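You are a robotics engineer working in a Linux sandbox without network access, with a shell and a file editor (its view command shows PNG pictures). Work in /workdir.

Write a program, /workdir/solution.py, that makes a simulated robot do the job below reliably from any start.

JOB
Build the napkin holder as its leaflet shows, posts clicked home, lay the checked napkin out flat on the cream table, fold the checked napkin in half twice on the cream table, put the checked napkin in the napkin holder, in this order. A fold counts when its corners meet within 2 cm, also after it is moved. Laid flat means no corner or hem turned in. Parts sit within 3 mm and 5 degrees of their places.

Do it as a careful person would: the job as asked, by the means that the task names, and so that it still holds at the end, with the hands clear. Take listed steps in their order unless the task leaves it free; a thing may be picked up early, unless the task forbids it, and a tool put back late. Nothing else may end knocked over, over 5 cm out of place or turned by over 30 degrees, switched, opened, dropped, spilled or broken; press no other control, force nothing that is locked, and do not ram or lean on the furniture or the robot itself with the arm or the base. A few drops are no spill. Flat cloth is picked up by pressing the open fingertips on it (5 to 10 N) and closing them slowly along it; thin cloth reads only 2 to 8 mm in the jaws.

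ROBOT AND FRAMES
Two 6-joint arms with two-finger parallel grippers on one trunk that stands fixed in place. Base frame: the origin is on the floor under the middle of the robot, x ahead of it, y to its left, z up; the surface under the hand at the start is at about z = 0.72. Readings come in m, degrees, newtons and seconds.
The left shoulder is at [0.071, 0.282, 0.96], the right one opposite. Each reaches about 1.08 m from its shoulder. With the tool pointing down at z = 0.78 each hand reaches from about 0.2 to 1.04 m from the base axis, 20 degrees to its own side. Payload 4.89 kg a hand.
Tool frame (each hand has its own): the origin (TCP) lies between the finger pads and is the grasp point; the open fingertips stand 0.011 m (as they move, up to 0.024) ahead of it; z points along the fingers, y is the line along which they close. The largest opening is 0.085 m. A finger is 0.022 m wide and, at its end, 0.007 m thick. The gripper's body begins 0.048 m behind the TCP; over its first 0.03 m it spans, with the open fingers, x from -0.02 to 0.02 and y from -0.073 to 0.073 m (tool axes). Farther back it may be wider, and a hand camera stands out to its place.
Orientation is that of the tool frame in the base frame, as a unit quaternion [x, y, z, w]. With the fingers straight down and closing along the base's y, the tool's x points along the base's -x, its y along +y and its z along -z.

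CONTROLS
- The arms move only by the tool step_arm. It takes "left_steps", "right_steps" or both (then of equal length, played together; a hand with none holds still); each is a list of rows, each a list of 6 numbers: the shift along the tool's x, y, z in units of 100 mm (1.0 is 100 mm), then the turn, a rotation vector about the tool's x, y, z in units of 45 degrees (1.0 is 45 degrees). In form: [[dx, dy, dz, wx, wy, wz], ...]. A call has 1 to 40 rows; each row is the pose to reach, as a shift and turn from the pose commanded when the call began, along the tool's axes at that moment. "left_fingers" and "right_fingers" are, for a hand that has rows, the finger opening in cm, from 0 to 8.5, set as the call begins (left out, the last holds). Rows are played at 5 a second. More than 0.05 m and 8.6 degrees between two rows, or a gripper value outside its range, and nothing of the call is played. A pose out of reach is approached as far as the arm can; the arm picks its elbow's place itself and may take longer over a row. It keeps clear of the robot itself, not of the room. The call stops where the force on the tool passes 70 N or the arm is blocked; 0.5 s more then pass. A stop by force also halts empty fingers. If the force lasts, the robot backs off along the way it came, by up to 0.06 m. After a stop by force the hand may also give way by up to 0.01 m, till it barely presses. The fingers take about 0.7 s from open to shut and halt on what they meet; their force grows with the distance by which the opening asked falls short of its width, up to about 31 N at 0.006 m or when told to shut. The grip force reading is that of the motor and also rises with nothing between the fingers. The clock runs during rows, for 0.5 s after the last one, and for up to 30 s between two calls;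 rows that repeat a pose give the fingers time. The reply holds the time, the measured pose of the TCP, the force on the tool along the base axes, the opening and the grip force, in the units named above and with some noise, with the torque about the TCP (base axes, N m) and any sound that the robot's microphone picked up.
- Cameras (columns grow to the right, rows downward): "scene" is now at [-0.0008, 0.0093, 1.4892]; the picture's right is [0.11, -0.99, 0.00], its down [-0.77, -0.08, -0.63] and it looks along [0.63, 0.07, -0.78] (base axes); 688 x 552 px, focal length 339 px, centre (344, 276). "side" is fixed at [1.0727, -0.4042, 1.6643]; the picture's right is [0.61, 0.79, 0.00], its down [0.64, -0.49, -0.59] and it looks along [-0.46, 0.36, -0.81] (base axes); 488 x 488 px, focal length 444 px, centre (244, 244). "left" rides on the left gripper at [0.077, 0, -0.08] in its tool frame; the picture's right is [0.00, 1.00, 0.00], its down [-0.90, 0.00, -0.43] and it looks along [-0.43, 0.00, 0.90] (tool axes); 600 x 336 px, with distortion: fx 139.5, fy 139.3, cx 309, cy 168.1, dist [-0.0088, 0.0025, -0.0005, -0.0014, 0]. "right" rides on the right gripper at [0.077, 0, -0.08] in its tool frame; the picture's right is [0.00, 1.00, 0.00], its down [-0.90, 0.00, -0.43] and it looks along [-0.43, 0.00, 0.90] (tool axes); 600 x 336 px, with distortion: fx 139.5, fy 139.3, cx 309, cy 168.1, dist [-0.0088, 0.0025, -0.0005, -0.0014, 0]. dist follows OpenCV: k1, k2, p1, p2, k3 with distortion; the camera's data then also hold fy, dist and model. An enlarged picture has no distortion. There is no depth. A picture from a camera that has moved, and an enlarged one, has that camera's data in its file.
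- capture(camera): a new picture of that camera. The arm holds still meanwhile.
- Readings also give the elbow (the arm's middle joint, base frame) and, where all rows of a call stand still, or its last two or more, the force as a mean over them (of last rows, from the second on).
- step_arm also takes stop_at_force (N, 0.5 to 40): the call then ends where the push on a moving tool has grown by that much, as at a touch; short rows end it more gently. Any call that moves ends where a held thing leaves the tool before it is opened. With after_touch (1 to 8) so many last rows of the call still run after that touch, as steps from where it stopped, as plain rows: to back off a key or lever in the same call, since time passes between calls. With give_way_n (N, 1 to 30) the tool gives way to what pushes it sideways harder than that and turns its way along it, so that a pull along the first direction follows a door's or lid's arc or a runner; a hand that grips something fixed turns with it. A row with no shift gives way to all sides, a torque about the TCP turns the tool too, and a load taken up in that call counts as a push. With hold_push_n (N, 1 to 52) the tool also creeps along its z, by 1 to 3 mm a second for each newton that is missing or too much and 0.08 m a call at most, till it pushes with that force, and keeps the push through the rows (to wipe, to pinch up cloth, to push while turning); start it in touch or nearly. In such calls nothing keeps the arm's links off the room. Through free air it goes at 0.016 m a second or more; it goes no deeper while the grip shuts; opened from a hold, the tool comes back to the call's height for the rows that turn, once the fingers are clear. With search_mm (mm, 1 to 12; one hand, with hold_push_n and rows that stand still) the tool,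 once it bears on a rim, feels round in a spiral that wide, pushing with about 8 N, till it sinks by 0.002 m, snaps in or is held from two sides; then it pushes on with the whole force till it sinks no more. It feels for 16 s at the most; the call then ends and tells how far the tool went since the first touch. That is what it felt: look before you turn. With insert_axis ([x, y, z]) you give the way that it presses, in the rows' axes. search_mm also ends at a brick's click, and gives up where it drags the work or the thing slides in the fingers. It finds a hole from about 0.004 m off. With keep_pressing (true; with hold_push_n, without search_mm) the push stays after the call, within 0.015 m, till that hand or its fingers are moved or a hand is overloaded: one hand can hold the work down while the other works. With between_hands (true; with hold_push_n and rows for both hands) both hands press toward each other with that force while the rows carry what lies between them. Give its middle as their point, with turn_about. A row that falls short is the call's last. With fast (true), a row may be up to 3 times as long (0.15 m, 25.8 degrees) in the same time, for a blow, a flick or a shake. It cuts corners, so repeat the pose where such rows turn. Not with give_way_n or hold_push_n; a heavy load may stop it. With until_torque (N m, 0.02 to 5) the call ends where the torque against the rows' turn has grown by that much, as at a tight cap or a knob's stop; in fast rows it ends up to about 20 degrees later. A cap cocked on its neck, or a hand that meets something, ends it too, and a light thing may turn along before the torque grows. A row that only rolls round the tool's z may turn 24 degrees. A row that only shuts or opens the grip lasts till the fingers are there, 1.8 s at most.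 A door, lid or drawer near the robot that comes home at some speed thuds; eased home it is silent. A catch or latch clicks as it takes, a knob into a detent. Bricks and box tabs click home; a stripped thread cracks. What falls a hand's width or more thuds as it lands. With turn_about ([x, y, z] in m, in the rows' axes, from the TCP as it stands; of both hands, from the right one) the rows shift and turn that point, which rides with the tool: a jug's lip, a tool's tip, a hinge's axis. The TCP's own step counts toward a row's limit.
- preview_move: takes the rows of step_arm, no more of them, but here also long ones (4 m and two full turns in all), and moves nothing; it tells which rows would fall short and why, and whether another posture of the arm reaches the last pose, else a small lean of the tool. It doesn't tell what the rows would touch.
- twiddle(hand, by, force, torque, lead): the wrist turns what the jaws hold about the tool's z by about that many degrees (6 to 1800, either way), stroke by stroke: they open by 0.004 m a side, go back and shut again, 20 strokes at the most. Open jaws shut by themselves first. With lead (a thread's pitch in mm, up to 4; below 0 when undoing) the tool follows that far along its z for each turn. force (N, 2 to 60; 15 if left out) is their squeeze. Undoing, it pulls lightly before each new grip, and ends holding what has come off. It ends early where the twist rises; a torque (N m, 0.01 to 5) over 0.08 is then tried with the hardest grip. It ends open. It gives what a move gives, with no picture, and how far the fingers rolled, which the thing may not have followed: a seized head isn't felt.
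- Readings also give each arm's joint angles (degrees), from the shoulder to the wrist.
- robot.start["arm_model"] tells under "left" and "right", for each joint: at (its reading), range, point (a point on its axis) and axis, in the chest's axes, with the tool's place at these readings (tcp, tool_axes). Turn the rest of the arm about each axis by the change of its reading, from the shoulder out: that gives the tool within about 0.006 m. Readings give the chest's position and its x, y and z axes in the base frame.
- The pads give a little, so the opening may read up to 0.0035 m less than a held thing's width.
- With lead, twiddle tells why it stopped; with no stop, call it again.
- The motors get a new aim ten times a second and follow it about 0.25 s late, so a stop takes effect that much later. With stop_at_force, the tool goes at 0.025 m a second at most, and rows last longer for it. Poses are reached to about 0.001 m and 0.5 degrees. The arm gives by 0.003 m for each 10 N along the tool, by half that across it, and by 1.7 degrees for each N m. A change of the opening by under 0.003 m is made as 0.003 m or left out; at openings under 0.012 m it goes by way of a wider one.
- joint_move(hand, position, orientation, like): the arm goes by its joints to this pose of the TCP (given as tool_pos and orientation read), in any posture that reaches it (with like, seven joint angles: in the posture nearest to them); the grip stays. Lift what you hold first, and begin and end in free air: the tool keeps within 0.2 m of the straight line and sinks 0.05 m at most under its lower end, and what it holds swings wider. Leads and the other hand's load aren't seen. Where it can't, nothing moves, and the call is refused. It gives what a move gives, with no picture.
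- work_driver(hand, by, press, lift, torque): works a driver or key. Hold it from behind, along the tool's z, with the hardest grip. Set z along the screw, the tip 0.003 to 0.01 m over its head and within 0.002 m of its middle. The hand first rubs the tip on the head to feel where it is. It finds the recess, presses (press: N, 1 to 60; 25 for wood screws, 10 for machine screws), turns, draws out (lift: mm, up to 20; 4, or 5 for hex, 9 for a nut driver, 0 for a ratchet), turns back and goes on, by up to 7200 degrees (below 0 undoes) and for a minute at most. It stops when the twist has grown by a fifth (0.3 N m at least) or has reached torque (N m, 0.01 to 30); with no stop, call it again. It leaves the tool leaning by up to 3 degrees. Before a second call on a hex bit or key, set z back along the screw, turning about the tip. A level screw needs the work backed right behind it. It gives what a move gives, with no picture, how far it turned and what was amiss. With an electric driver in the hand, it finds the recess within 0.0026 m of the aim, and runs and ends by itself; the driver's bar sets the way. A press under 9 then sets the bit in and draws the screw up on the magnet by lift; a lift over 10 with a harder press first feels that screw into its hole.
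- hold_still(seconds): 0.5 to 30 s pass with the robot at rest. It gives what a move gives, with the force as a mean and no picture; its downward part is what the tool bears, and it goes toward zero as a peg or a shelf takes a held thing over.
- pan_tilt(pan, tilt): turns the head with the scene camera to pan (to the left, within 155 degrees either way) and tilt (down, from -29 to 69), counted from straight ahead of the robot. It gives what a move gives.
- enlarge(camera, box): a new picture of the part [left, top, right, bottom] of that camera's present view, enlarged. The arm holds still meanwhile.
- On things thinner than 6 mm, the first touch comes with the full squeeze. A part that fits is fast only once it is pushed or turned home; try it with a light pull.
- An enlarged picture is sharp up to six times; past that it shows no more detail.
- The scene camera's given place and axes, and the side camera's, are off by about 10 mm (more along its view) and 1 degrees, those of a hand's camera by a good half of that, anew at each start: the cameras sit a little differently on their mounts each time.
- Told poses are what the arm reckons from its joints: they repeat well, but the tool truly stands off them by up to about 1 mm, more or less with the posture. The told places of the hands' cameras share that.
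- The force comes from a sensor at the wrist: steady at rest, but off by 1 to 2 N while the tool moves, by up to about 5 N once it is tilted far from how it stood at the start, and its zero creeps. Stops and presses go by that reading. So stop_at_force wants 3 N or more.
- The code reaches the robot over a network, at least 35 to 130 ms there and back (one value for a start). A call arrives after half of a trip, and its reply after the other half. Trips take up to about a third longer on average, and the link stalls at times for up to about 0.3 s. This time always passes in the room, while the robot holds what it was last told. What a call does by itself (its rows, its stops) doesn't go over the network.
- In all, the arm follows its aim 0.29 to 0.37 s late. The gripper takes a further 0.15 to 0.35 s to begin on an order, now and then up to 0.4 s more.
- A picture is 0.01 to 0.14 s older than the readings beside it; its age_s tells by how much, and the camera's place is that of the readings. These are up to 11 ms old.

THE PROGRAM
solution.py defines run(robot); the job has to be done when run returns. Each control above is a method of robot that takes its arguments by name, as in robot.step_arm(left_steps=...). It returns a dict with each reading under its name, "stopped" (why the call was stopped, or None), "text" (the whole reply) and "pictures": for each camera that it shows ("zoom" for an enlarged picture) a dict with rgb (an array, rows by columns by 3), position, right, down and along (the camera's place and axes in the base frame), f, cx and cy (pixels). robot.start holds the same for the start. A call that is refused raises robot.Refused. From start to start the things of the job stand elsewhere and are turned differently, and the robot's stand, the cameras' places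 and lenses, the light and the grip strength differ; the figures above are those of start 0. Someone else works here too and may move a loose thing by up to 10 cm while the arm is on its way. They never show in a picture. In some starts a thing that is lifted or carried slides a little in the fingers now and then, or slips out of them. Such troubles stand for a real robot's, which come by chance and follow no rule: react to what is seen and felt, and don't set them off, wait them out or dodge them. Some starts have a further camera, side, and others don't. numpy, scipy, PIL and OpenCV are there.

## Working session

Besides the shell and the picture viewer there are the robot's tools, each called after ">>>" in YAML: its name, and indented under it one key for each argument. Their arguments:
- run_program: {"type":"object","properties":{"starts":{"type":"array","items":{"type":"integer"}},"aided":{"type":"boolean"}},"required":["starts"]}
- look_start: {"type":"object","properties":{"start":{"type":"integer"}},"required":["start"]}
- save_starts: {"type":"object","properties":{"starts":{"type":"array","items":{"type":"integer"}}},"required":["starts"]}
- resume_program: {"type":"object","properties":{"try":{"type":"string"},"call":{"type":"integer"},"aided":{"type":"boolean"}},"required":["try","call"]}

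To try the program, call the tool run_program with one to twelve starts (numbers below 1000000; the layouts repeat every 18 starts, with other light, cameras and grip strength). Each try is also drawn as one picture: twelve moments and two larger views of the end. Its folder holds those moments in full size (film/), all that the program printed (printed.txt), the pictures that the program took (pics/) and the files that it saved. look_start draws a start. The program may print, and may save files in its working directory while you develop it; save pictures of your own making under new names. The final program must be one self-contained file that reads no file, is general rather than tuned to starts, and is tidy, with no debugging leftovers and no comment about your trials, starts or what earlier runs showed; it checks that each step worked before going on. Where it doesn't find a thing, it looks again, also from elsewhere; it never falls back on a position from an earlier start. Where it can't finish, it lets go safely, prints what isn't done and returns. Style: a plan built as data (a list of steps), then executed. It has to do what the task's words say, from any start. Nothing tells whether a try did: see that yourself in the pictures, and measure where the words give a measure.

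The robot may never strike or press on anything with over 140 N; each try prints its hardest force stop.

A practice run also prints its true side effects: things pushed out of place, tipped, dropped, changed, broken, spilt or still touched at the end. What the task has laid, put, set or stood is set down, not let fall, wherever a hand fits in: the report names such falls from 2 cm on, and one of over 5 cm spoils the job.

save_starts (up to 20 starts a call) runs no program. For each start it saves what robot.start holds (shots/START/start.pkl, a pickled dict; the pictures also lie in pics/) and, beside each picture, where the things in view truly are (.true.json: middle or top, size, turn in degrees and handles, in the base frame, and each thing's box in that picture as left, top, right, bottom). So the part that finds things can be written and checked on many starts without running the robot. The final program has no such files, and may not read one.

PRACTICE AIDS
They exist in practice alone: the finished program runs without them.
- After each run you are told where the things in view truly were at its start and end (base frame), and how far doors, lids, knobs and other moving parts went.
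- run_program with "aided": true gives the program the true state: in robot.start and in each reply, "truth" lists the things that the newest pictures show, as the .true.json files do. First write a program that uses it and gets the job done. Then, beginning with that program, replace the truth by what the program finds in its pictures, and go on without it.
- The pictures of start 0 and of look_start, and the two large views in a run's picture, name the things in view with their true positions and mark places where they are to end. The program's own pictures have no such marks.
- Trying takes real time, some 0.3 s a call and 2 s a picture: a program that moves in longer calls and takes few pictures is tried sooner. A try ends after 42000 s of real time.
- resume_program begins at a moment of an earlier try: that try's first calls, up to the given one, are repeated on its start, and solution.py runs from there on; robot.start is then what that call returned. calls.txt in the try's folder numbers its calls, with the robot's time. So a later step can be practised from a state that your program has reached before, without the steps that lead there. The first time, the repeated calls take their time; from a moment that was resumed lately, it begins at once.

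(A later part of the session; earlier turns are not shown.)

```bash
cd /workdir && sleep 30; tail -n 8 tmp/mock1.txt | head -3; python3 -c "import ast;ast.parse(open('solution.py').read())"
```

```text
14 (0.59, -0.455) ok spot [ 0.64 -0.05] holder [ 0.58 -0.48] t 381 cpu 27 0 [] 
      plan cone 3.62 3.46   None bite 0.05 spin 26 way 90 run 0.05 [ 0.635 -0.05 ]
      plan tri 2.06 1.9   None bite 0.05 spin 9 way 0 run 0.09 [ 0.635 -0.05 ]
```

>>> run_program:
  starts: [72,73,74,75,76,77,78,79,80,81,82,83]
  aided: true

```text
start 72: the program ran to its end; ended at 1259 s after 634 calls; force stops 0; side effects: none; picture: runs/060_start72/film.png
truly, at the start (base frame, m): oak slat middle [0.523, 0.045, 0.736], turned -90.0 degrees; oak slat middle [0.489, 0.169, 0.736], turned 90.0 degrees; oak slat middle [0.637, -0.116, 0.736], turned 5.0 degrees; oak slat middle [0.701, -0.163, 0.736], turned 0.0 degrees; grooved post middle [0.59, -0.236, 0.735], turned -113.0 degrees; grooved post middle [0.461, -0.015, 0.735], turned 156.0 degrees; grooved post middle [0.804, -0.245, 0.735], turned -52.0 degrees; grooved post middle [0.522, -0.323, 0.735], turned 99.0 degrees; checked napkin middle [0.646, 0.42, 0.742], its own corners [[0.589, 0.449, 0.721], [0.632, 0.322, 0.725], [0.679, 0.314, 0.747], [0.668, 0.551, 0.721]], 24% lying open; cream table top [0.785, -0.27, 0.72], turned -90.0 degrees; napkin holder top [0.671, 0.046, 0.732], turned 89.0 degrees; napkin holder middle [0.671, 0.046, 0.73], turned 89.0 degrees; napkin holder leaflet middle [0.974, -0.224, 0.853], turned -97.0 degrees
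truly, at the end (base frame, m): oak slat middle [0.642, -0.27, 0.76], turned -180.0 degrees; oak slat middle [0.641, -0.491, 0.76], turned 180.0 degrees; oak slat middle [0.532, -0.38, 0.76], turned -90.0 degrees; oak slat middle [0.752, -0.38, 0.76], turned 90.0 degrees; grooved post middle [0.532, -0.491, 0.756], turned 0.0 degrees; grooved post middle [0.752, -0.271, 0.756], turned -90.0 degrees; grooved post middle [0.752, -0.491, 0.756], turned -89.0 degrees; grooved post middle [0.532, -0.271, 0.756], turned 180.0 degrees; checked napkin middle [0.64, -0.374, 0.738], its own corners [[0.559, -0.465, 0.737], [0.557, -0.438, 0.744], [0.555, -0.436, 0.745], [0.559, -0.43, 0.75]], 25% lying open; cream table top [0.785, -0.27, 0.72], turned -90.0 degrees; napkin holder top [0.642, -0.381, 0.732], turned 90.0 degrees; brass hinge middle [0.572, 0.86, 0.769], turned -90.0 degrees; brass hinge middle [0.572, 0.94, 0.769], turned -90.0 degrees; locking peg middle [0.628, 0.86, 0.751], turned -90.0 degrees
truly, parts that move: left front window handle turns from 0 (shut) to 90 (open) degrees: 0 at the start, 0 to 0 on the way, 0 at the end
Done. 2825

start 73: the program ran to its end; ended at 1176 s after 561 calls; force stops 0; side effects: nh napkin on the floor; picture: runs/060_start73/film.png
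truly, at the start (base frame, m): oak slat middle [0.624, 0.128, 0.736], turned -92.0 degrees; oak slat middle [0.575, 0.074, 0.736], turned 81.0 degrees; oak slat middle [0.854, -0.114, 0.736], turned -4.0 degrees; oak slat middle [0.815, -0.181, 0.736], turned 6.0 degrees; grooved post middle [0.653, -0.322, 0.735], turned -180.0 degrees; grooved post middle [0.756, -0.276, 0.735], turned 151.0 degrees; grooved post middle [0.658, -0.221, 0.735], turned -149.0 degrees; grooved post middle [0.637, -0.134, 0.735], turned 92.0 degrees; checked napkin middle [0.812, 0.461, 0.741], its own corners [[0.74, 0.455, 0.721], [0.833, 0.373, 0.721], [0.902, 0.505, 0.745], [0.774, 0.589, 0.722]], 23% lying open; cream table top [0.885, -0.27, 0.72], turned -90.0 degrees; napkin holder top [0.79, 0.045, 0.732], turned -90.0 degrees; napkin holder middle [0.79, 0.045, 0.73], turned -90.0 degrees
truly, at the end (base frame, m): oak slat middle [0.759, -0.284, 0.76], turned -180.0 degrees; oak slat middle [0.759, -0.505, 0.76], turned -180.0 degrees; oak slat middle [0.649, -0.395, 0.76], turned -90.0 degrees; oak slat middle [0.869, -0.393, 0.76], turned -89.0 degrees; grooved post middle [0.648, -0.286, 0.756], turned -179.0 degrees; grooved post middle [0.65, -0.506, 0.756], turned -180.0 degrees; grooved post middle [0.87, -0.504, 0.756], turned -89.0 degrees; grooved post middle [0.868, -0.284, 0.756], turned -179.0 degrees; checked napkin middle [0.329, -0.772, 0.011], its own corners [[0.205, -0.809, 0.001], [0.35, -0.738, 0.002], [0.465, -0.661, 0.002], [0.409, -0.81, 0.005]], 27% lying open; cream table top [0.885, -0.27, 0.72], turned -90.0 degrees; napkin holder top [0.759, -0.395, 0.732], turned -90.0 degrees
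truly, parts that move: left front window handle turns from 0 (shut) to 90 (open) degrees: 0 at the start, 0 to 0 on the way, 0 at the end
lay the napkin out flat: the napkin does not show on the table
lay the napkin out flat: the napkin does not show on the table
Not done: lay the napkin out flat; fold the napkin in half; fold the napkin in half again; put the napkin in the holder; take the hands away

start 74: the program ran to its end; ended at 403 s after 223 calls; force stops 0; side effects: nh post0 on the floor; picture: runs/060_start74/film.png
truly, at the start (base frame, m): oak slat middle [0.673, 0.055, 0.736], turned -97.0 degrees; oak slat middle [0.618, -0.005, 0.736], turned -94.0 degrees; oak slat middle [0.863, -0.12, 0.736], turned 0.0 degrees; oak slat middle [0.962, -0.248, 0.736], turned 127.0 degrees; grooved post middle [0.741, -0.319, 0.735], turned 112.0 degrees; grooved post middle [0.656, -0.28, 0.735], turned -30.0 degrees; grooved post middle [0.768, -0.171, 0.735], turned 94.0 degrees; grooved post middle [0.853, -0.263, 0.735], turned 158.0 degrees; checked napkin middle [0.893, 0.466, 0.739], its own corners [[0.841, 0.461, 0.738], [0.896, 0.364, 0.723], [0.904, 0.504, 0.756], [0.843, 0.587, 0.721]], 22% lying open; cream table top [0.935, -0.27, 0.72], turned -90.0 degrees; napkin holder top [0.84, 0.045, 0.732], turned -90.0 degrees
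truly, at the end (base frame, m): oak slat middle [0.673, 0.055, 0.736], turned -97.0 degrees; oak slat middle [0.618, -0.005, 0.736], turned -94.0 degrees; oak slat middle [0.863, -0.12, 0.736], turned 0.0 degrees; oak slat middle [0.962, -0.248, 0.736], turned 127.0 degrees; grooved post middle [0.07, -0.431, 0.024], turned -61.0 degrees; grooved post middle [0.73, 0.155, 0.756], turned -89.0 degrees; grooved post middle [0.95, 0.154, 0.756], turned -180.0 degrees; grooved post middle [0.949, -0.066, 0.756], turned 180.0 degrees; checked napkin middle [0.893, 0.466, 0.739], its own corners [[0.841, 0.461, 0.738], [0.896, 0.364, 0.723], [0.904, 0.504, 0.756], [0.843, 0.587, 0.721]], 22% lying open; cream table top [0.935, -0.27, 0.72], turned -90.0 degrees; napkin holder top [0.839, 0.045, 0.732], turned -90.0 degrees; napkin holder middle [0.839, 0.045, 0.73], turned -90.0 degrees
click the near right post home: the part does not go in
click the near right post home: the right hand did not get there: stopped in row 12 (right hand): the held thing left the tool; the commanded pose is now the measured one
click the near right post home: no part is in sight that a hand could bring there
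click the near right post home: no part is in sight that a hand could bring there
click the near right post home: no part is in sight that a hand could bring there
Not done: click the near right post home; slide the left slat in; slide the right slat in; slide the near slat in; slide the far slat in; make room for the napkin; lay the napkin out flat; fold the napkin in half; fold the napkin in half again; put the napkin in the holder; take the hands away

start 75: the program ran to its end; ended at 1457 s after 747 calls; force stops 0; side effects: none; picture: runs/060_start75/film.png
truly, at the start (base frame, m): oak slat middle [0.52, 0.038, 0.736], turned -88.0 degrees; oak slat middle [0.467, -0.04, 0.736], turned -101.0 degrees; oak slat middle [0.723, -0.295, 0.736], turned -153.0 degrees; oak slat middle [0.69, -0.176, 0.736], turned -1.0 degrees; grooved post middle [0.613, -0.126, 0.735], turned -56.0 degrees; grooved post middle [0.585, -0.239, 0.735], turned 72.0 degrees; grooved post middle [0.498, -0.293, 0.735], turned -146.0 degrees; grooved post middle [0.499, -0.213, 0.735], turned 42.0 degrees; checked napkin middle [0.726, 0.487, 0.744], its own corners [[0.68, 0.533, 0.721], [0.73, 0.402, 0.727], [0.808, 0.537, 0.731], [0.717, 0.624, 0.721]], 21% lying open; cream table top [0.785, -0.27, 0.72], turned -90.0 degrees; napkin holder top [0.69, 0.045, 0.732], turned -90.0 degrees; napkin holder leaflet middle [0.936, -0.062, 0.853], turned -89.0 degrees; napkin holder middle [0.69, 0.045, 0.73], turned -90.0 degrees
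truly, at the end (base frame, m): oak slat middle [0.662, -0.256, 0.76], turned 179.0 degrees; oak slat middle [0.659, -0.477, 0.76], turned 0.0 degrees; oak slat middle [0.552, -0.365, 0.76], turned 90.0 degrees; oak slat middle [0.771, -0.367, 0.76], turned 89.0 degrees; grooved post middle [0.55, -0.475, 0.756], turned -1.0 degrees; grooved post middle [0.552, -0.255, 0.756], turned 179.0 degrees; grooved post middle [0.77, -0.477, 0.756], turned 179.0 degrees; grooved post middle [0.772, -0.257, 0.756], turned -180.0 degrees; checked napkin middle [0.648, 0.127, 0.722], its own corners [[0.809, 0.291, 0.731], [0.485, 0.295, 0.728], [0.481, -0.034, 0.729], [0.796, -0.021, 0.721]], 96% lying open; cream table top [0.785, -0.27, 0.72], turned -90.0 degrees; napkin holder top [0.661, -0.366, 0.732], turned -90.0 degrees; napkin holder leaflet middle [0.938, -0.062, 0.853], turned -89.0 degrees
TIME UP in lay the napkin out flat

start 76: the program ran to its end; ended at 347 s after 227 calls; force stops 0; side effects: none; picture: runs/060_start76/film.png
truly, at the start (base frame, m): oak slat middle [0.427, -0.317, 0.736], turned -87.0 degrees; oak slat middle [0.388, -0.315, 0.736], turned -93.0 degrees; oak slat middle [0.605, -0.526, 0.736], turned 5.0 degrees; oak slat middle [0.613, -0.565, 0.736], turned 0.0 degrees; grooved post middle [0.5, -0.647, 0.735], turned 38.0 degrees; grooved post middle [0.418, -0.613, 0.735], turned -121.0 degrees; grooved post middle [0.614, -0.704, 0.735], turned 95.0 degrees; grooved post middle [0.608, -0.634, 0.735], turned 73.0 degrees; checked napkin middle [0.578, 0.047, 0.739], its own corners [[0.524, 0.048, 0.728], [0.571, -0.053, 0.723], [0.582, 0.127, 0.744], [0.543, 0.164, 0.721]], 19% lying open; cream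 table top [0.685, -0.67, 0.72], turned -90.0 degrees; napkin holder top [0.59, -0.355, 0.732], turned -90.0 degrees; napkin holder middle [0.59, -0.355, 0.73], turned -90.0 degrees
truly, at the end (base frame, m): oak slat middle [0.59, -0.244, 0.76], turned 0.0 degrees; oak slat middle [0.59, -0.464, 0.76], turned 0.0 degrees; oak slat middle [0.605, -0.51, 0.726], turned 2.0 degrees; oak slat middle [0.479, -0.354, 0.76], turned -90.0 degrees; grooved post middle [0.7, -0.244, 0.756], turned 180.0 degrees; grooved post middle [0.48, -0.464, 0.756], turned -89.0 degrees; grooved post middle [0.7, -0.464, 0.756], turned -180.0 degrees; grooved post middle [0.48, -0.244, 0.756], turned 0.0 degrees; checked napkin middle [0.578, 0.047, 0.739], its own corners [[0.524, 0.048, 0.728], [0.571, -0.053, 0.723], [0.582, 0.127, 0.744], [0.543, 0.164, 0.721]], 19% lying open; cream table top [0.685, -0.67, 0.72], turned -90.0 degrees; napkin holder top [0.59, -0.354, 0.732], turned -90.0 degrees; brass hinge middle [0.472, 0.54, 0.769], turned -90.0 degrees; napkin holder leaflet middle [0.869, -0.462, 0.853], turned -100.0 degrees; napkin holder middle [0.59, -0.354, 0.73], turned -90.0 degrees; locking peg middle [0.528, 0.54, 0.751], turned -90.0 degrees; brass hinge middle [0.472, 0.46, 0.769], turned -90.0 degrees
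slide the near slat in: the part has slipped in or out of the fingers
slide the far slat in: no part is in sight that a hand could bring there
slide the far slat in: no part is in sight that a hand could bring there
slide the far slat in: no part is in sight that a hand could bring there
slide the far slat in: no part is in sight that a hand could bring there
slide the far slat in: no part is in sight that a hand could bring there
Not done: slide the far slat in; make room for the napkin; lay the napkin out flat; fold the napkin in half; fold the napkin in half again; put the napkin in the holder; take the hands away

start 77: the program ran to its end; ended at 931 s after 476 calls; force stops 0; side effects: none; picture: runs/060_start77/film.png
truly, at the start (base frame, m): oak slat middle [0.565, 0.049, 0.736], turned 100.0 degrees; oak slat middle [0.513, 0.091, 0.736], turned 92.0 degrees; oak slat middle [0.76, -0.168, 0.736], turned -1.0 degrees; oak slat middle [0.741, -0.333, 0.736], turned 24.0 degrees; grooved post middle [0.692, -0.234, 0.735], turned -124.0 degrees; grooved post middle [0.82, -0.245, 0.735], turned -137.0 degrees; grooved post middle [0.587, -0.37, 0.735], turned 37.0 degrees; grooved post middle [0.621, -0.243, 0.735], turned 160.0 degrees; checked napkin middle [0.696, 0.369, 0.741], its own corners [[0.641, 0.382, 0.738], [0.722, 0.276, 0.722], [0.649, 0.332, 0.761], [0.615, 0.483, 0.721]], 19% lying open; cream table top [0.835, -0.32, 0.72], turned -90.0 degrees; napkin holder top [0.74, -0.005, 0.732], turned -90.0 degrees; napkin holder middle [0.74, -0.005, 0.73], turned -90.0 degrees
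truly, at the end (base frame, m): oak slat middle [0.712, -0.29, 0.76], turned 180.0 degrees; oak slat middle [0.709, -0.511, 0.76], turned 180.0 degrees; oak slat middle [0.601, -0.399, 0.76], turned -90.0 degrees; oak slat middle [0.82, -0.401, 0.76], turned 90.0 degrees; grooved post middle [0.601, -0.29, 0.756], turned 179.0 degrees; grooved post middle [0.6, -0.51, 0.756], turned 89.0 degrees; grooved post middle [0.821, -0.291, 0.756], turned 179.0 degrees; grooved post middle [0.82, -0.511, 0.756], turned 179.0 degrees; checked napkin middle [0.698, -0.402, 0.738], its own corners [[0.626, -0.316, 0.733], [0.63, -0.339, 0.733], [0.648, -0.296, 0.733], [0.63, -0.319, 0.734]], 26% lying open; cream table top [0.835, -0.32, 0.72], turned -90.0 degrees; napkin holder top [0.711, -0.401, 0.732], turned -90.0 degrees; brass hinge middle [0.622, 0.81, 0.769], turned -90.0 degrees; brass hinge middle [0.622, 0.89, 0.769], turned -90.0 degrees
Done. 1935

start 78: the program ran to its end; ended at 1097 s after 571 calls; force stops 0; side effects: none; picture: runs/060_start78/film.png
truly, at the start (base frame, m): oak slat middle [0.463, -0.109, 0.736], turned -85.0 degrees; oak slat middle [0.417, -0.185, 0.736], turned -86.0 degrees; oak slat middle [0.662, -0.269, 0.736], turned 4.0 degrees; oak slat middle [0.663, -0.315, 0.736], turned 0.0 degrees; grooved post middle [0.491, -0.285, 0.735], turned -89.0 degrees; grooved post middle [0.452, -0.356, 0.735], turned 29.0 degrees; grooved post middle [0.592, -0.437, 0.735], turned -60.0 degrees; grooved post middle [0.675, -0.445, 0.735], turned -15.0 degrees; checked napkin middle [0.677, 0.296, 0.739], its own corners [[0.61, 0.307, 0.721], [0.7, 0.212, 0.721], [0.733, 0.374, 0.738], [0.628, 0.42, 0.721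]], 23% lying open; cream table top [0.735, -0.42, 0.72], turned -90.0 degrees; napkin holder top [0.64, -0.105, 0.732], turned -90.0 degrees; napkin holder middle [0.64, -0.105, 0.73], turned -90.0 degrees; napkin holder leaflet middle [0.904, -0.429, 0.853], turned -84.0 degrees
truly, at the end (base frame, m): oak slat middle [0.611, -0.253, 0.76], turned 0.0 degrees; oak slat middle [0.61, -0.473, 0.76], turned 0.0 degrees; oak slat middle [0.501, -0.362, 0.76], turned -90.0 degrees; oak slat middle [0.72, -0.362, 0.76], turned 90.0 degrees; grooved post middle [0.501, -0.473, 0.756], turned 0.0 degrees; grooved post middle [0.501, -0.253, 0.756], turned 180.0 degrees; grooved post middle [0.721, -0.473, 0.756], turned 179.0 degrees; grooved post middle [0.721, -0.253, 0.756], turned 180.0 degrees; checked napkin middle [0.61, 0.062, 0.725], its own corners [[0.459, -0.099, 0.727], [0.747, -0.063, 0.721], [0.721, 0.219, 0.721], [0.471, 0.199, 0.741]], 70% lying open; cream table top [0.735, -0.42, 0.72], turned -90.0 degrees; napkin holder top [0.611, -0.363, 0.732], turned -90.0 degrees
truly, parts that move: left front window handle turns from 0 (shut) to 90 (open) degrees: 0 at the start, 0 to 0 on the way, 0 at the end
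TIME UP in lay the napkin out flat

start 79: the program ran to its end; ended at 374 s after 234 calls; force stops 0; side effects: none; picture: runs/060_start79/film.png
truly, at the start (base frame, m): oak slat middle [0.28, -0.111, 0.736], turned -94.0 degrees; oak slat middle [0.234, -0.118, 0.736], turned 96.0 degrees; oak slat middle [0.431, -0.274, 0.736], turned -1.0 degrees; oak slat middle [0.463, -0.315, 0.736], turned 0.0 degrees; grooved post middle [0.349, -0.465, 0.735], turned 113.0 degrees; grooved post middle [0.281, -0.339, 0.735], turned -110.0 degrees; grooved post middle [0.453, -0.394, 0.735], turned -45.0 degrees; grooved post middle [0.252, -0.271, 0.735], turned 173.0 degrees; checked napkin middle [0.447, 0.315, 0.741], its own corners [[0.399, 0.328, 0.722], [0.473, 0.229, 0.721], [0.461, 0.373, 0.746], [0.404, 0.431, 0.722]], 21% lying open; cream table top [0.535, -0.42, 0.72], turned -90.0 degrees; napkin holder top [0.44, -0.105, 0.732], turned -90.0 degrees; napkin holder leaflet middle [0.684, -0.355, 0.853], turned -91.0 degrees; napkin holder middle [0.44, -0.105, 0.73], turned -90.0 degrees; left front window handle middle [0.929, -0.008, 1.277], turned to 0.0 degrees (shut 0.0, open 90.0)
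truly, at the end (base frame, m): oak slat middle [0.254, -0.109, 0.726], turned -81.0 degrees; oak slat middle [0.211, -0.12, 0.726], turned 97.0 degrees; oak slat middle [0.441, 0.006, 0.76], turned 180.0 degrees; oak slat middle [0.439, -0.215, 0.76], turned 0.0 degrees; grooved post middle [0.55, -0.215, 0.756], turned 179.0 degrees; grooved post middle [0.33, 0.005, 0.756], turned 1.0 degrees; grooved post middle [0.55, 0.005, 0.756], turned 180.0 degrees; grooved post middle [0.33, -0.215, 0.756], turned 89.0 degrees; checked napkin middle [0.447, 0.315, 0.741], its own corners [[0.399, 0.328, 0.722], [0.473, 0.229, 0.721], [0.461, 0.373, 0.746], [0.404, 0.431, 0.722]], 21% lying open; cream table top [0.535, -0.42, 0.72], turned -90.0 degrees; napkin holder top [0.44, -0.105, 0.732], turned -90.0 degrees; shutter rail middle [0.475, 0.71, 0.816], turned -90.0 degrees; brass hinge middle [0.322, 0.79, 0.769], turned -90.0 degrees; locking peg middle [0.378, 0.71, 0.751], turned -90.0 degrees; fittings block middle [0.35, 0.75, 0.74], turned -90.0 degrees; rail block middle [0.475, 0.75, 0.733], turned -90.0 degrees
truly, parts that move: left front window handle turns from 0 (shut) to 90 (open) degrees: 0 at the start, 0 to 0 on the way, 0 at the end
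slide the left slat in: the right hand did not get there: stopped in row 6 (right hand): the held thing left the tool; the commanded pose is now the measured one
slide the right slat in: the part has slipped in or out of the fingers
slide the near slat in: no part is in sight that a hand could bring there
slide the near slat in: no part is in sight that a hand could bring there
slide the near slat in: no part is in sight that a hand could bring there
slide the near slat in: no part is in sight that a hand could bring there
slide the near slat in: no part is in sight that a hand could bring there
Not done: slide the near slat in; slide the far slat in; make room for the napkin; lay the napkin out flat; fold the napkin in half; fold the napkin in half again; put the napkin in the holder; take the hands away

start 80: the program ran to its end; ended at 443 s after 278 calls; force stops 0; side effects: none; picture: runs/060_start80/film.png
truly, at the start (base frame, m): oak slat middle [0.535, -0.064, 0.736], turned -90.0 degrees; oak slat middle [0.493, -0.062, 0.736], turned -86.0 degrees; oak slat middle [0.672, -0.223, 0.736], turned 3.0 degrees; oak slat middle [0.727, -0.263, 0.736], turned -1.0 degrees; grooved post middle [0.52, -0.358, 0.735], turned 124.0 degrees; grooved post middle [0.81, -0.308, 0.735], turned -119.0 degrees; grooved post middle [0.513, -0.221, 0.735], turned 125.0 degrees; grooved post middle [0.595, -0.31, 0.735], turned 78.0 degrees; checked napkin middle [0.7, 0.368, 0.74], its own corners [[0.651, 0.407, 0.721], [0.686, 0.28, 0.721], [0.783, 0.414, 0.75], [0.718, 0.492, 0.721]], 21% lying open; cream table top [0.785, -0.37, 0.72], turned -90.0 degrees; napkin holder top [0.69, -0.055, 0.732], turned -90.0 degrees; napkin holder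 middle [0.69, -0.055, 0.73], turned -90.0 degrees; napkin holder leaflet middle [0.981, -0.334, 0.853], turned -98.0 degrees
truly, at the end (base frame, m): oak slat middle [0.69, 0.054, 0.76], turned -1.0 degrees; oak slat middle [0.475, -0.064, 0.726], turned -86.0 degrees; oak slat middle [0.688, -0.166, 0.76], turned 0.0 degrees; oak slat middle [0.579, -0.055, 0.76], turned -90.0 degrees; grooved post middle [0.579, 0.055, 0.756], turned 179.0 degrees; grooved post middle [0.578, -0.165, 0.756], turned -2.0 degrees; grooved post middle [0.799, 0.054, 0.756], turned -180.0 degrees; grooved post middle [0.798, -0.166, 0.756], turned 180.0 degrees; checked napkin middle [0.7, 0.368, 0.74], its own corners [[0.651, 0.407, 0.721], [0.686, 0.28, 0.721], [0.783, 0.414, 0.75], [0.718, 0.492, 0.721]], 21% lying open; cream table top [0.785, -0.37, 0.72], turned -90.0 degrees; napkin holder top [0.689, -0.056, 0.732], turned -90.0 degrees; brass hinge middle [0.572, 0.76, 0.769], turned -90.0 degrees; brass hinge middle [0.572, 0.84, 0.769], turned -90.0 degrees; napkin holder middle [0.689, -0.056, 0.73], turned -90.0 degrees; locking peg middle [0.628, 0.76, 0.751], turned -90.0 degrees; fittings block middle [0.6, 0.8, 0.74], turned -90.0 degrees
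click the near left post home: the part has slipped in or out of the fingers
click the near right post home: the holder is no longer where it was
slide the left slat in: the holder is no longer where it was
slide the right slat in: the right hand did not get there: stopped in row 4 (right hand): the held thing left the tool; the commanded pose is now the measured one
slide the right slat in: the part has slipped in or out of the fingers
slide the far slat in: no part is in sight that a hand could bring there
slide the far slat in: no part is in sight that a hand could bring there
slide the far slat in: no part is in sight that a hand could bring there
slide the far slat in: no part is in sight that a hand could bring there
slide the far slat in: no part is in sight that a hand could bring there
Not done: slide the far slat in; make room for the napkin; lay the napkin out flat; fold the napkin in half; fold the napkin in half again; put the napkin in the holder; take the hands away

start 81: the program ran to its end; ended at 1323 s after 685 calls; force stops 2, the hardest at 147 N; side effects: none; picture: runs/060_start81/film.png
truly, at the start (base frame, m): oak slat middle [0.331, 0.16, 0.736], turned 90.0 degrees; oak slat middle [0.282, 0.166, 0.736], turned -102.0 degrees; oak slat middle [0.518, -0.016, 0.736], turned 4.0 degrees; oak slat middle [0.513, -0.129, 0.736], turned 29.0 degrees; grooved post middle [0.407, -0.273, 0.735], turned 31.0 degrees; grooved post middle [0.356, -0.192, 0.735], turned -154.0 degrees; grooved post middle [0.325, -0.008, 0.735], turned -26.0 degrees; grooved post middle [0.323, -0.083, 0.735], turned 136.0 degrees; checked napkin middle [0.484, 0.549, 0.739], its own corners [[0.437, 0.563, 0.731], [0.495, 0.455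, 0.724], [0.521, 0.632, 0.739], [0.471, 0.677, 0.721]], 17% lying open; cream table top [0.585, -0.17, 0.72], turned -90.0 degrees; napkin holder top [0.49, 0.145, 0.732], turned -90.0 degrees; napkin holder leaflet middle [0.784, -0.056, 0.853], turned -81.0 degrees; napkin holder middle [0.49, 0.145, 0.73], turned -90.0 degrees
truly, at the end (base frame, m): oak slat middle [0.459, -0.191, 0.76], turned 0.0 degrees; oak slat middle [0.457, -0.411, 0.76], turned 180.0 degrees; oak slat middle [0.348, -0.3, 0.76], turned -90.0 degrees; oak slat middle [0.568, -0.301, 0.76], turned 90.0 degrees; grooved post middle [0.568, -0.191, 0.756], turned 178.0 degrees; grooved post middle [0.347, -0.41, 0.756], turned 0.0 degrees; grooved post middle [0.348, -0.19, 0.756], turned -2.0 degrees; grooved post middle [0.567, -0.411, 0.756], turned 178.0 degrees; checked napkin middle [0.426, 0.067, 0.723], its own corners [[0.235, -0.071, 0.722], [0.32, 0.199, 0.723], [0.615, 0.186, 0.721], [0.559, -0.118, 0.729]], 88% lying open; cream table top [0.585, -0.17, 0.72], turned -90.0 degrees; napkin holder top [0.458, -0.301, 0.732], turned -90.0 degrees; brass hinge middle [0.372, 0.96, 0.769], turned -90.0 degrees; shutter rail middle [0.525, 0.96, 0.816], turned -90.0 degrees; locking peg middle [0.428, 0.96, 0.751], turned -90.0 degrees; napkin holder leaflet middle [0.784, -0.056, 0.853], turned -81.0 degrees; fittings block middle [0.4, 1.0, 0.74], turned -90.0 degrees
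truly, parts that move: left front window handle turns from 0 (shut) to 90 (open) degrees: 0 at the start, 0 to 0 on the way, 0 at the end
TIME UP in lay the napkin out flat

start 82: the program ran to its end; ended at 1311 s after 648 calls; force stops 0; side effects: none; picture: runs/060_start82/film.png
truly, at the start (base frame, m): oak slat middle [0.68, -0.293, 0.736], turned -88.0 degrees; oak slat middle [0.626, -0.261, 0.736], turned -96.0 degrees; oak slat middle [0.819, -0.468, 0.736], turned -6.0 degrees; oak slat middle [0.829, -0.65, 0.736], turned -43.0 degrees; grooved post middle [0.691, -0.556, 0.735], turned -12.0 degrees; grooved post middle [0.809, -0.534, 0.735], turned -86.0 degrees; grooved post middle [0.64, -0.457, 0.735], turned 176.0 degrees; grooved post middle [0.655, -0.703, 0.735], turned 157.0 degrees; checked napkin middle [0.83, 0.104, 0.741], its own corners [[0.788, 0.104, 0.735], [0.884, 0.021, 0.722], [0.775, 0.104, 0.765], [0.743, 0.212, 0.721]], 16% lying open; cream table top [0.935, -0.62, 0.72], turned -90.0 degrees; napkin holder top [0.84, -0.305, 0.732], turned -90.0 degrees
truly, at the end (base frame, m): oak slat middle [0.815, -0.525, 0.76], turned 0.0 degrees; oak slat middle [0.706, -0.413, 0.76], turned -90.0 degrees; oak slat middle [0.816, -0.304, 0.76], turned 0.0 degrees; oak slat middle [0.925, -0.414, 0.76], turned 90.0 degrees; grooved post middle [0.704, -0.524, 0.756], turned -90.0 degrees; grooved post middle [0.926, -0.305, 0.756], turned 179.0 degrees; grooved post middle [0.924, -0.525, 0.756], turned 180.0 degrees; grooved post middle [0.706, -0.304, 0.756], turned 89.0 degrees; checked napkin middle [0.854, -0.038, 0.728], its own corners [[0.848, -0.25, 0.724], [0.797, -0.067, 0.73], [0.868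, 0.204, 0.723], [0.758, -0.061, 0.739]], 25% lying open; cream table top [0.935, -0.62, 0.72], turned -90.0 degrees; napkin holder top [0.815, -0.414, 0.732], turned -90.0 degrees
TIME UP in lay the napkin out flat

start 83: the program ran to its end; ended at 1306 s after 648 calls; force stops 0; side effects: none; picture: runs/060_start83/film.png
truly, at the start (base frame, m): oak slat middle [0.658, -0.175, 0.736], turned -89.0 degrees; oak slat middle [0.62, -0.31, 0.736], turned -91.0 degrees; oak slat middle [0.843, -0.386, 0.736], turned 10.0 degrees; oak slat middle [0.838, -0.555, 0.736], turned -152.0 degrees; grooved post middle [0.665, -0.618, 0.735], turned -56.0 degrees; grooved post middle [0.702, -0.53, 0.735], turned 2.0 degrees; grooved post middle [0.791, -0.447, 0.744], turned -85.0 degrees; grooved post middle [0.692, -0.428, 0.735], turned 23.0 degrees; checked napkin middle [0.856, 0.144, 0.743], its own corners [[0.797, 0.176, 0.723], [0.845, 0.055, 0.723], [0.957, 0.051, 0.721], [0.863, 0.279, 0.721]], 25% lying open; cream table top [0.935, -0.52, 0.72], turned -90.0 degrees; napkin holder top [0.84, -0.205, 0.732], turned -90.0 degrees
truly, at the end (base frame, m): oak slat middle [0.81, -0.294, 0.76], turned 1.0 degrees; oak slat middle [0.812, -0.515, 0.76], turned 1.0 degrees; oak slat middle [0.702, -0.405, 0.76], turned -89.0 degrees; oak slat middle [0.92, -0.402, 0.76], turned 91.0 degrees; grooved post middle [0.922, -0.513, 0.756], turned -178.0 degrees; grooved post middle [0.7, -0.295, 0.756], turned -179.0 degrees; grooved post middle [0.92, -0.293, 0.756], turned 180.0 degrees; grooved post middle [0.702, -0.515, 0.756], turned -89.0 degrees; checked napkin middle [0.807, 0.076, 0.723], its own corners [[0.93, -0.028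, 0.764], [0.879, 0.227, 0.725], [0.649, 0.226, 0.731], [0.699, -0.088, 0.721]], 76% lying open; cream table top [0.935, -0.52, 0.72], turned -90.0 degrees; napkin holder top [0.811, -0.404, 0.732], turned -89.0 degrees
click the near left post home: the holder is no longer where it was
TIME UP in lay the napkin out flat
```

```bash
cd /workdir && ls && wc -l src/*.py
```

```text
cl.py
ds.py
last.sh
lg.py
lib.py
mk.py
mkdev.sh
mock.py
mont.py
pics
runs
shots
show.sh
solution.py
src
start0
t1.py
t2.py
t3.py
t4.py
t5.py
t6.py
t7.py
t8.py
t9.py
tmp
   263 src/bench.py
   410 src/build.py
    74 src/cl0.py
    52 src/cl1.py
   542 src/cloth.py
   230 src/core.py
    50 src/d1.py
   114 src/dev.py
    82 src/dev0.py
    21 src/e1.py
    24 src/e10.py
    18 src/e11.py
    19 src/e12.py
    40 src/e13.py
    37 src/e14.py
    27 src/e15.py
    42 src/e16.py
    38 src/e17.py
    42 src/e18.py
    31 src/e19.py
    16 src/e2.py
    48 src/e20.py
    16 src/e21.py
    79 src/e22.py
     5 src/e23.py
    59 src/e24.py
    98 src/e25.py
   102 src/e26.py
    12 src/e27.py
    80 src/e28.py
     8 src/e29.py
    26 src/e3.py
    17 src/e4.py
    19 src/e5.py
    14 src/e6.py
    36 src/e7.py
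    35 src/e8.py
    17 src/e9.py
    72 src/eye.py
    92 src/face.py
   158 src/find.py
   154 src/fit.py
   258 src/flat.py
   214 src/fold.py
   260 src/hands.py
    14 src/m1.py
    14 src/m2.py
    66 src/main.py
   113 src/outline.py
    75 src/page.py
    78 src/room.py
    34 src/rs.py
  4445 total
```

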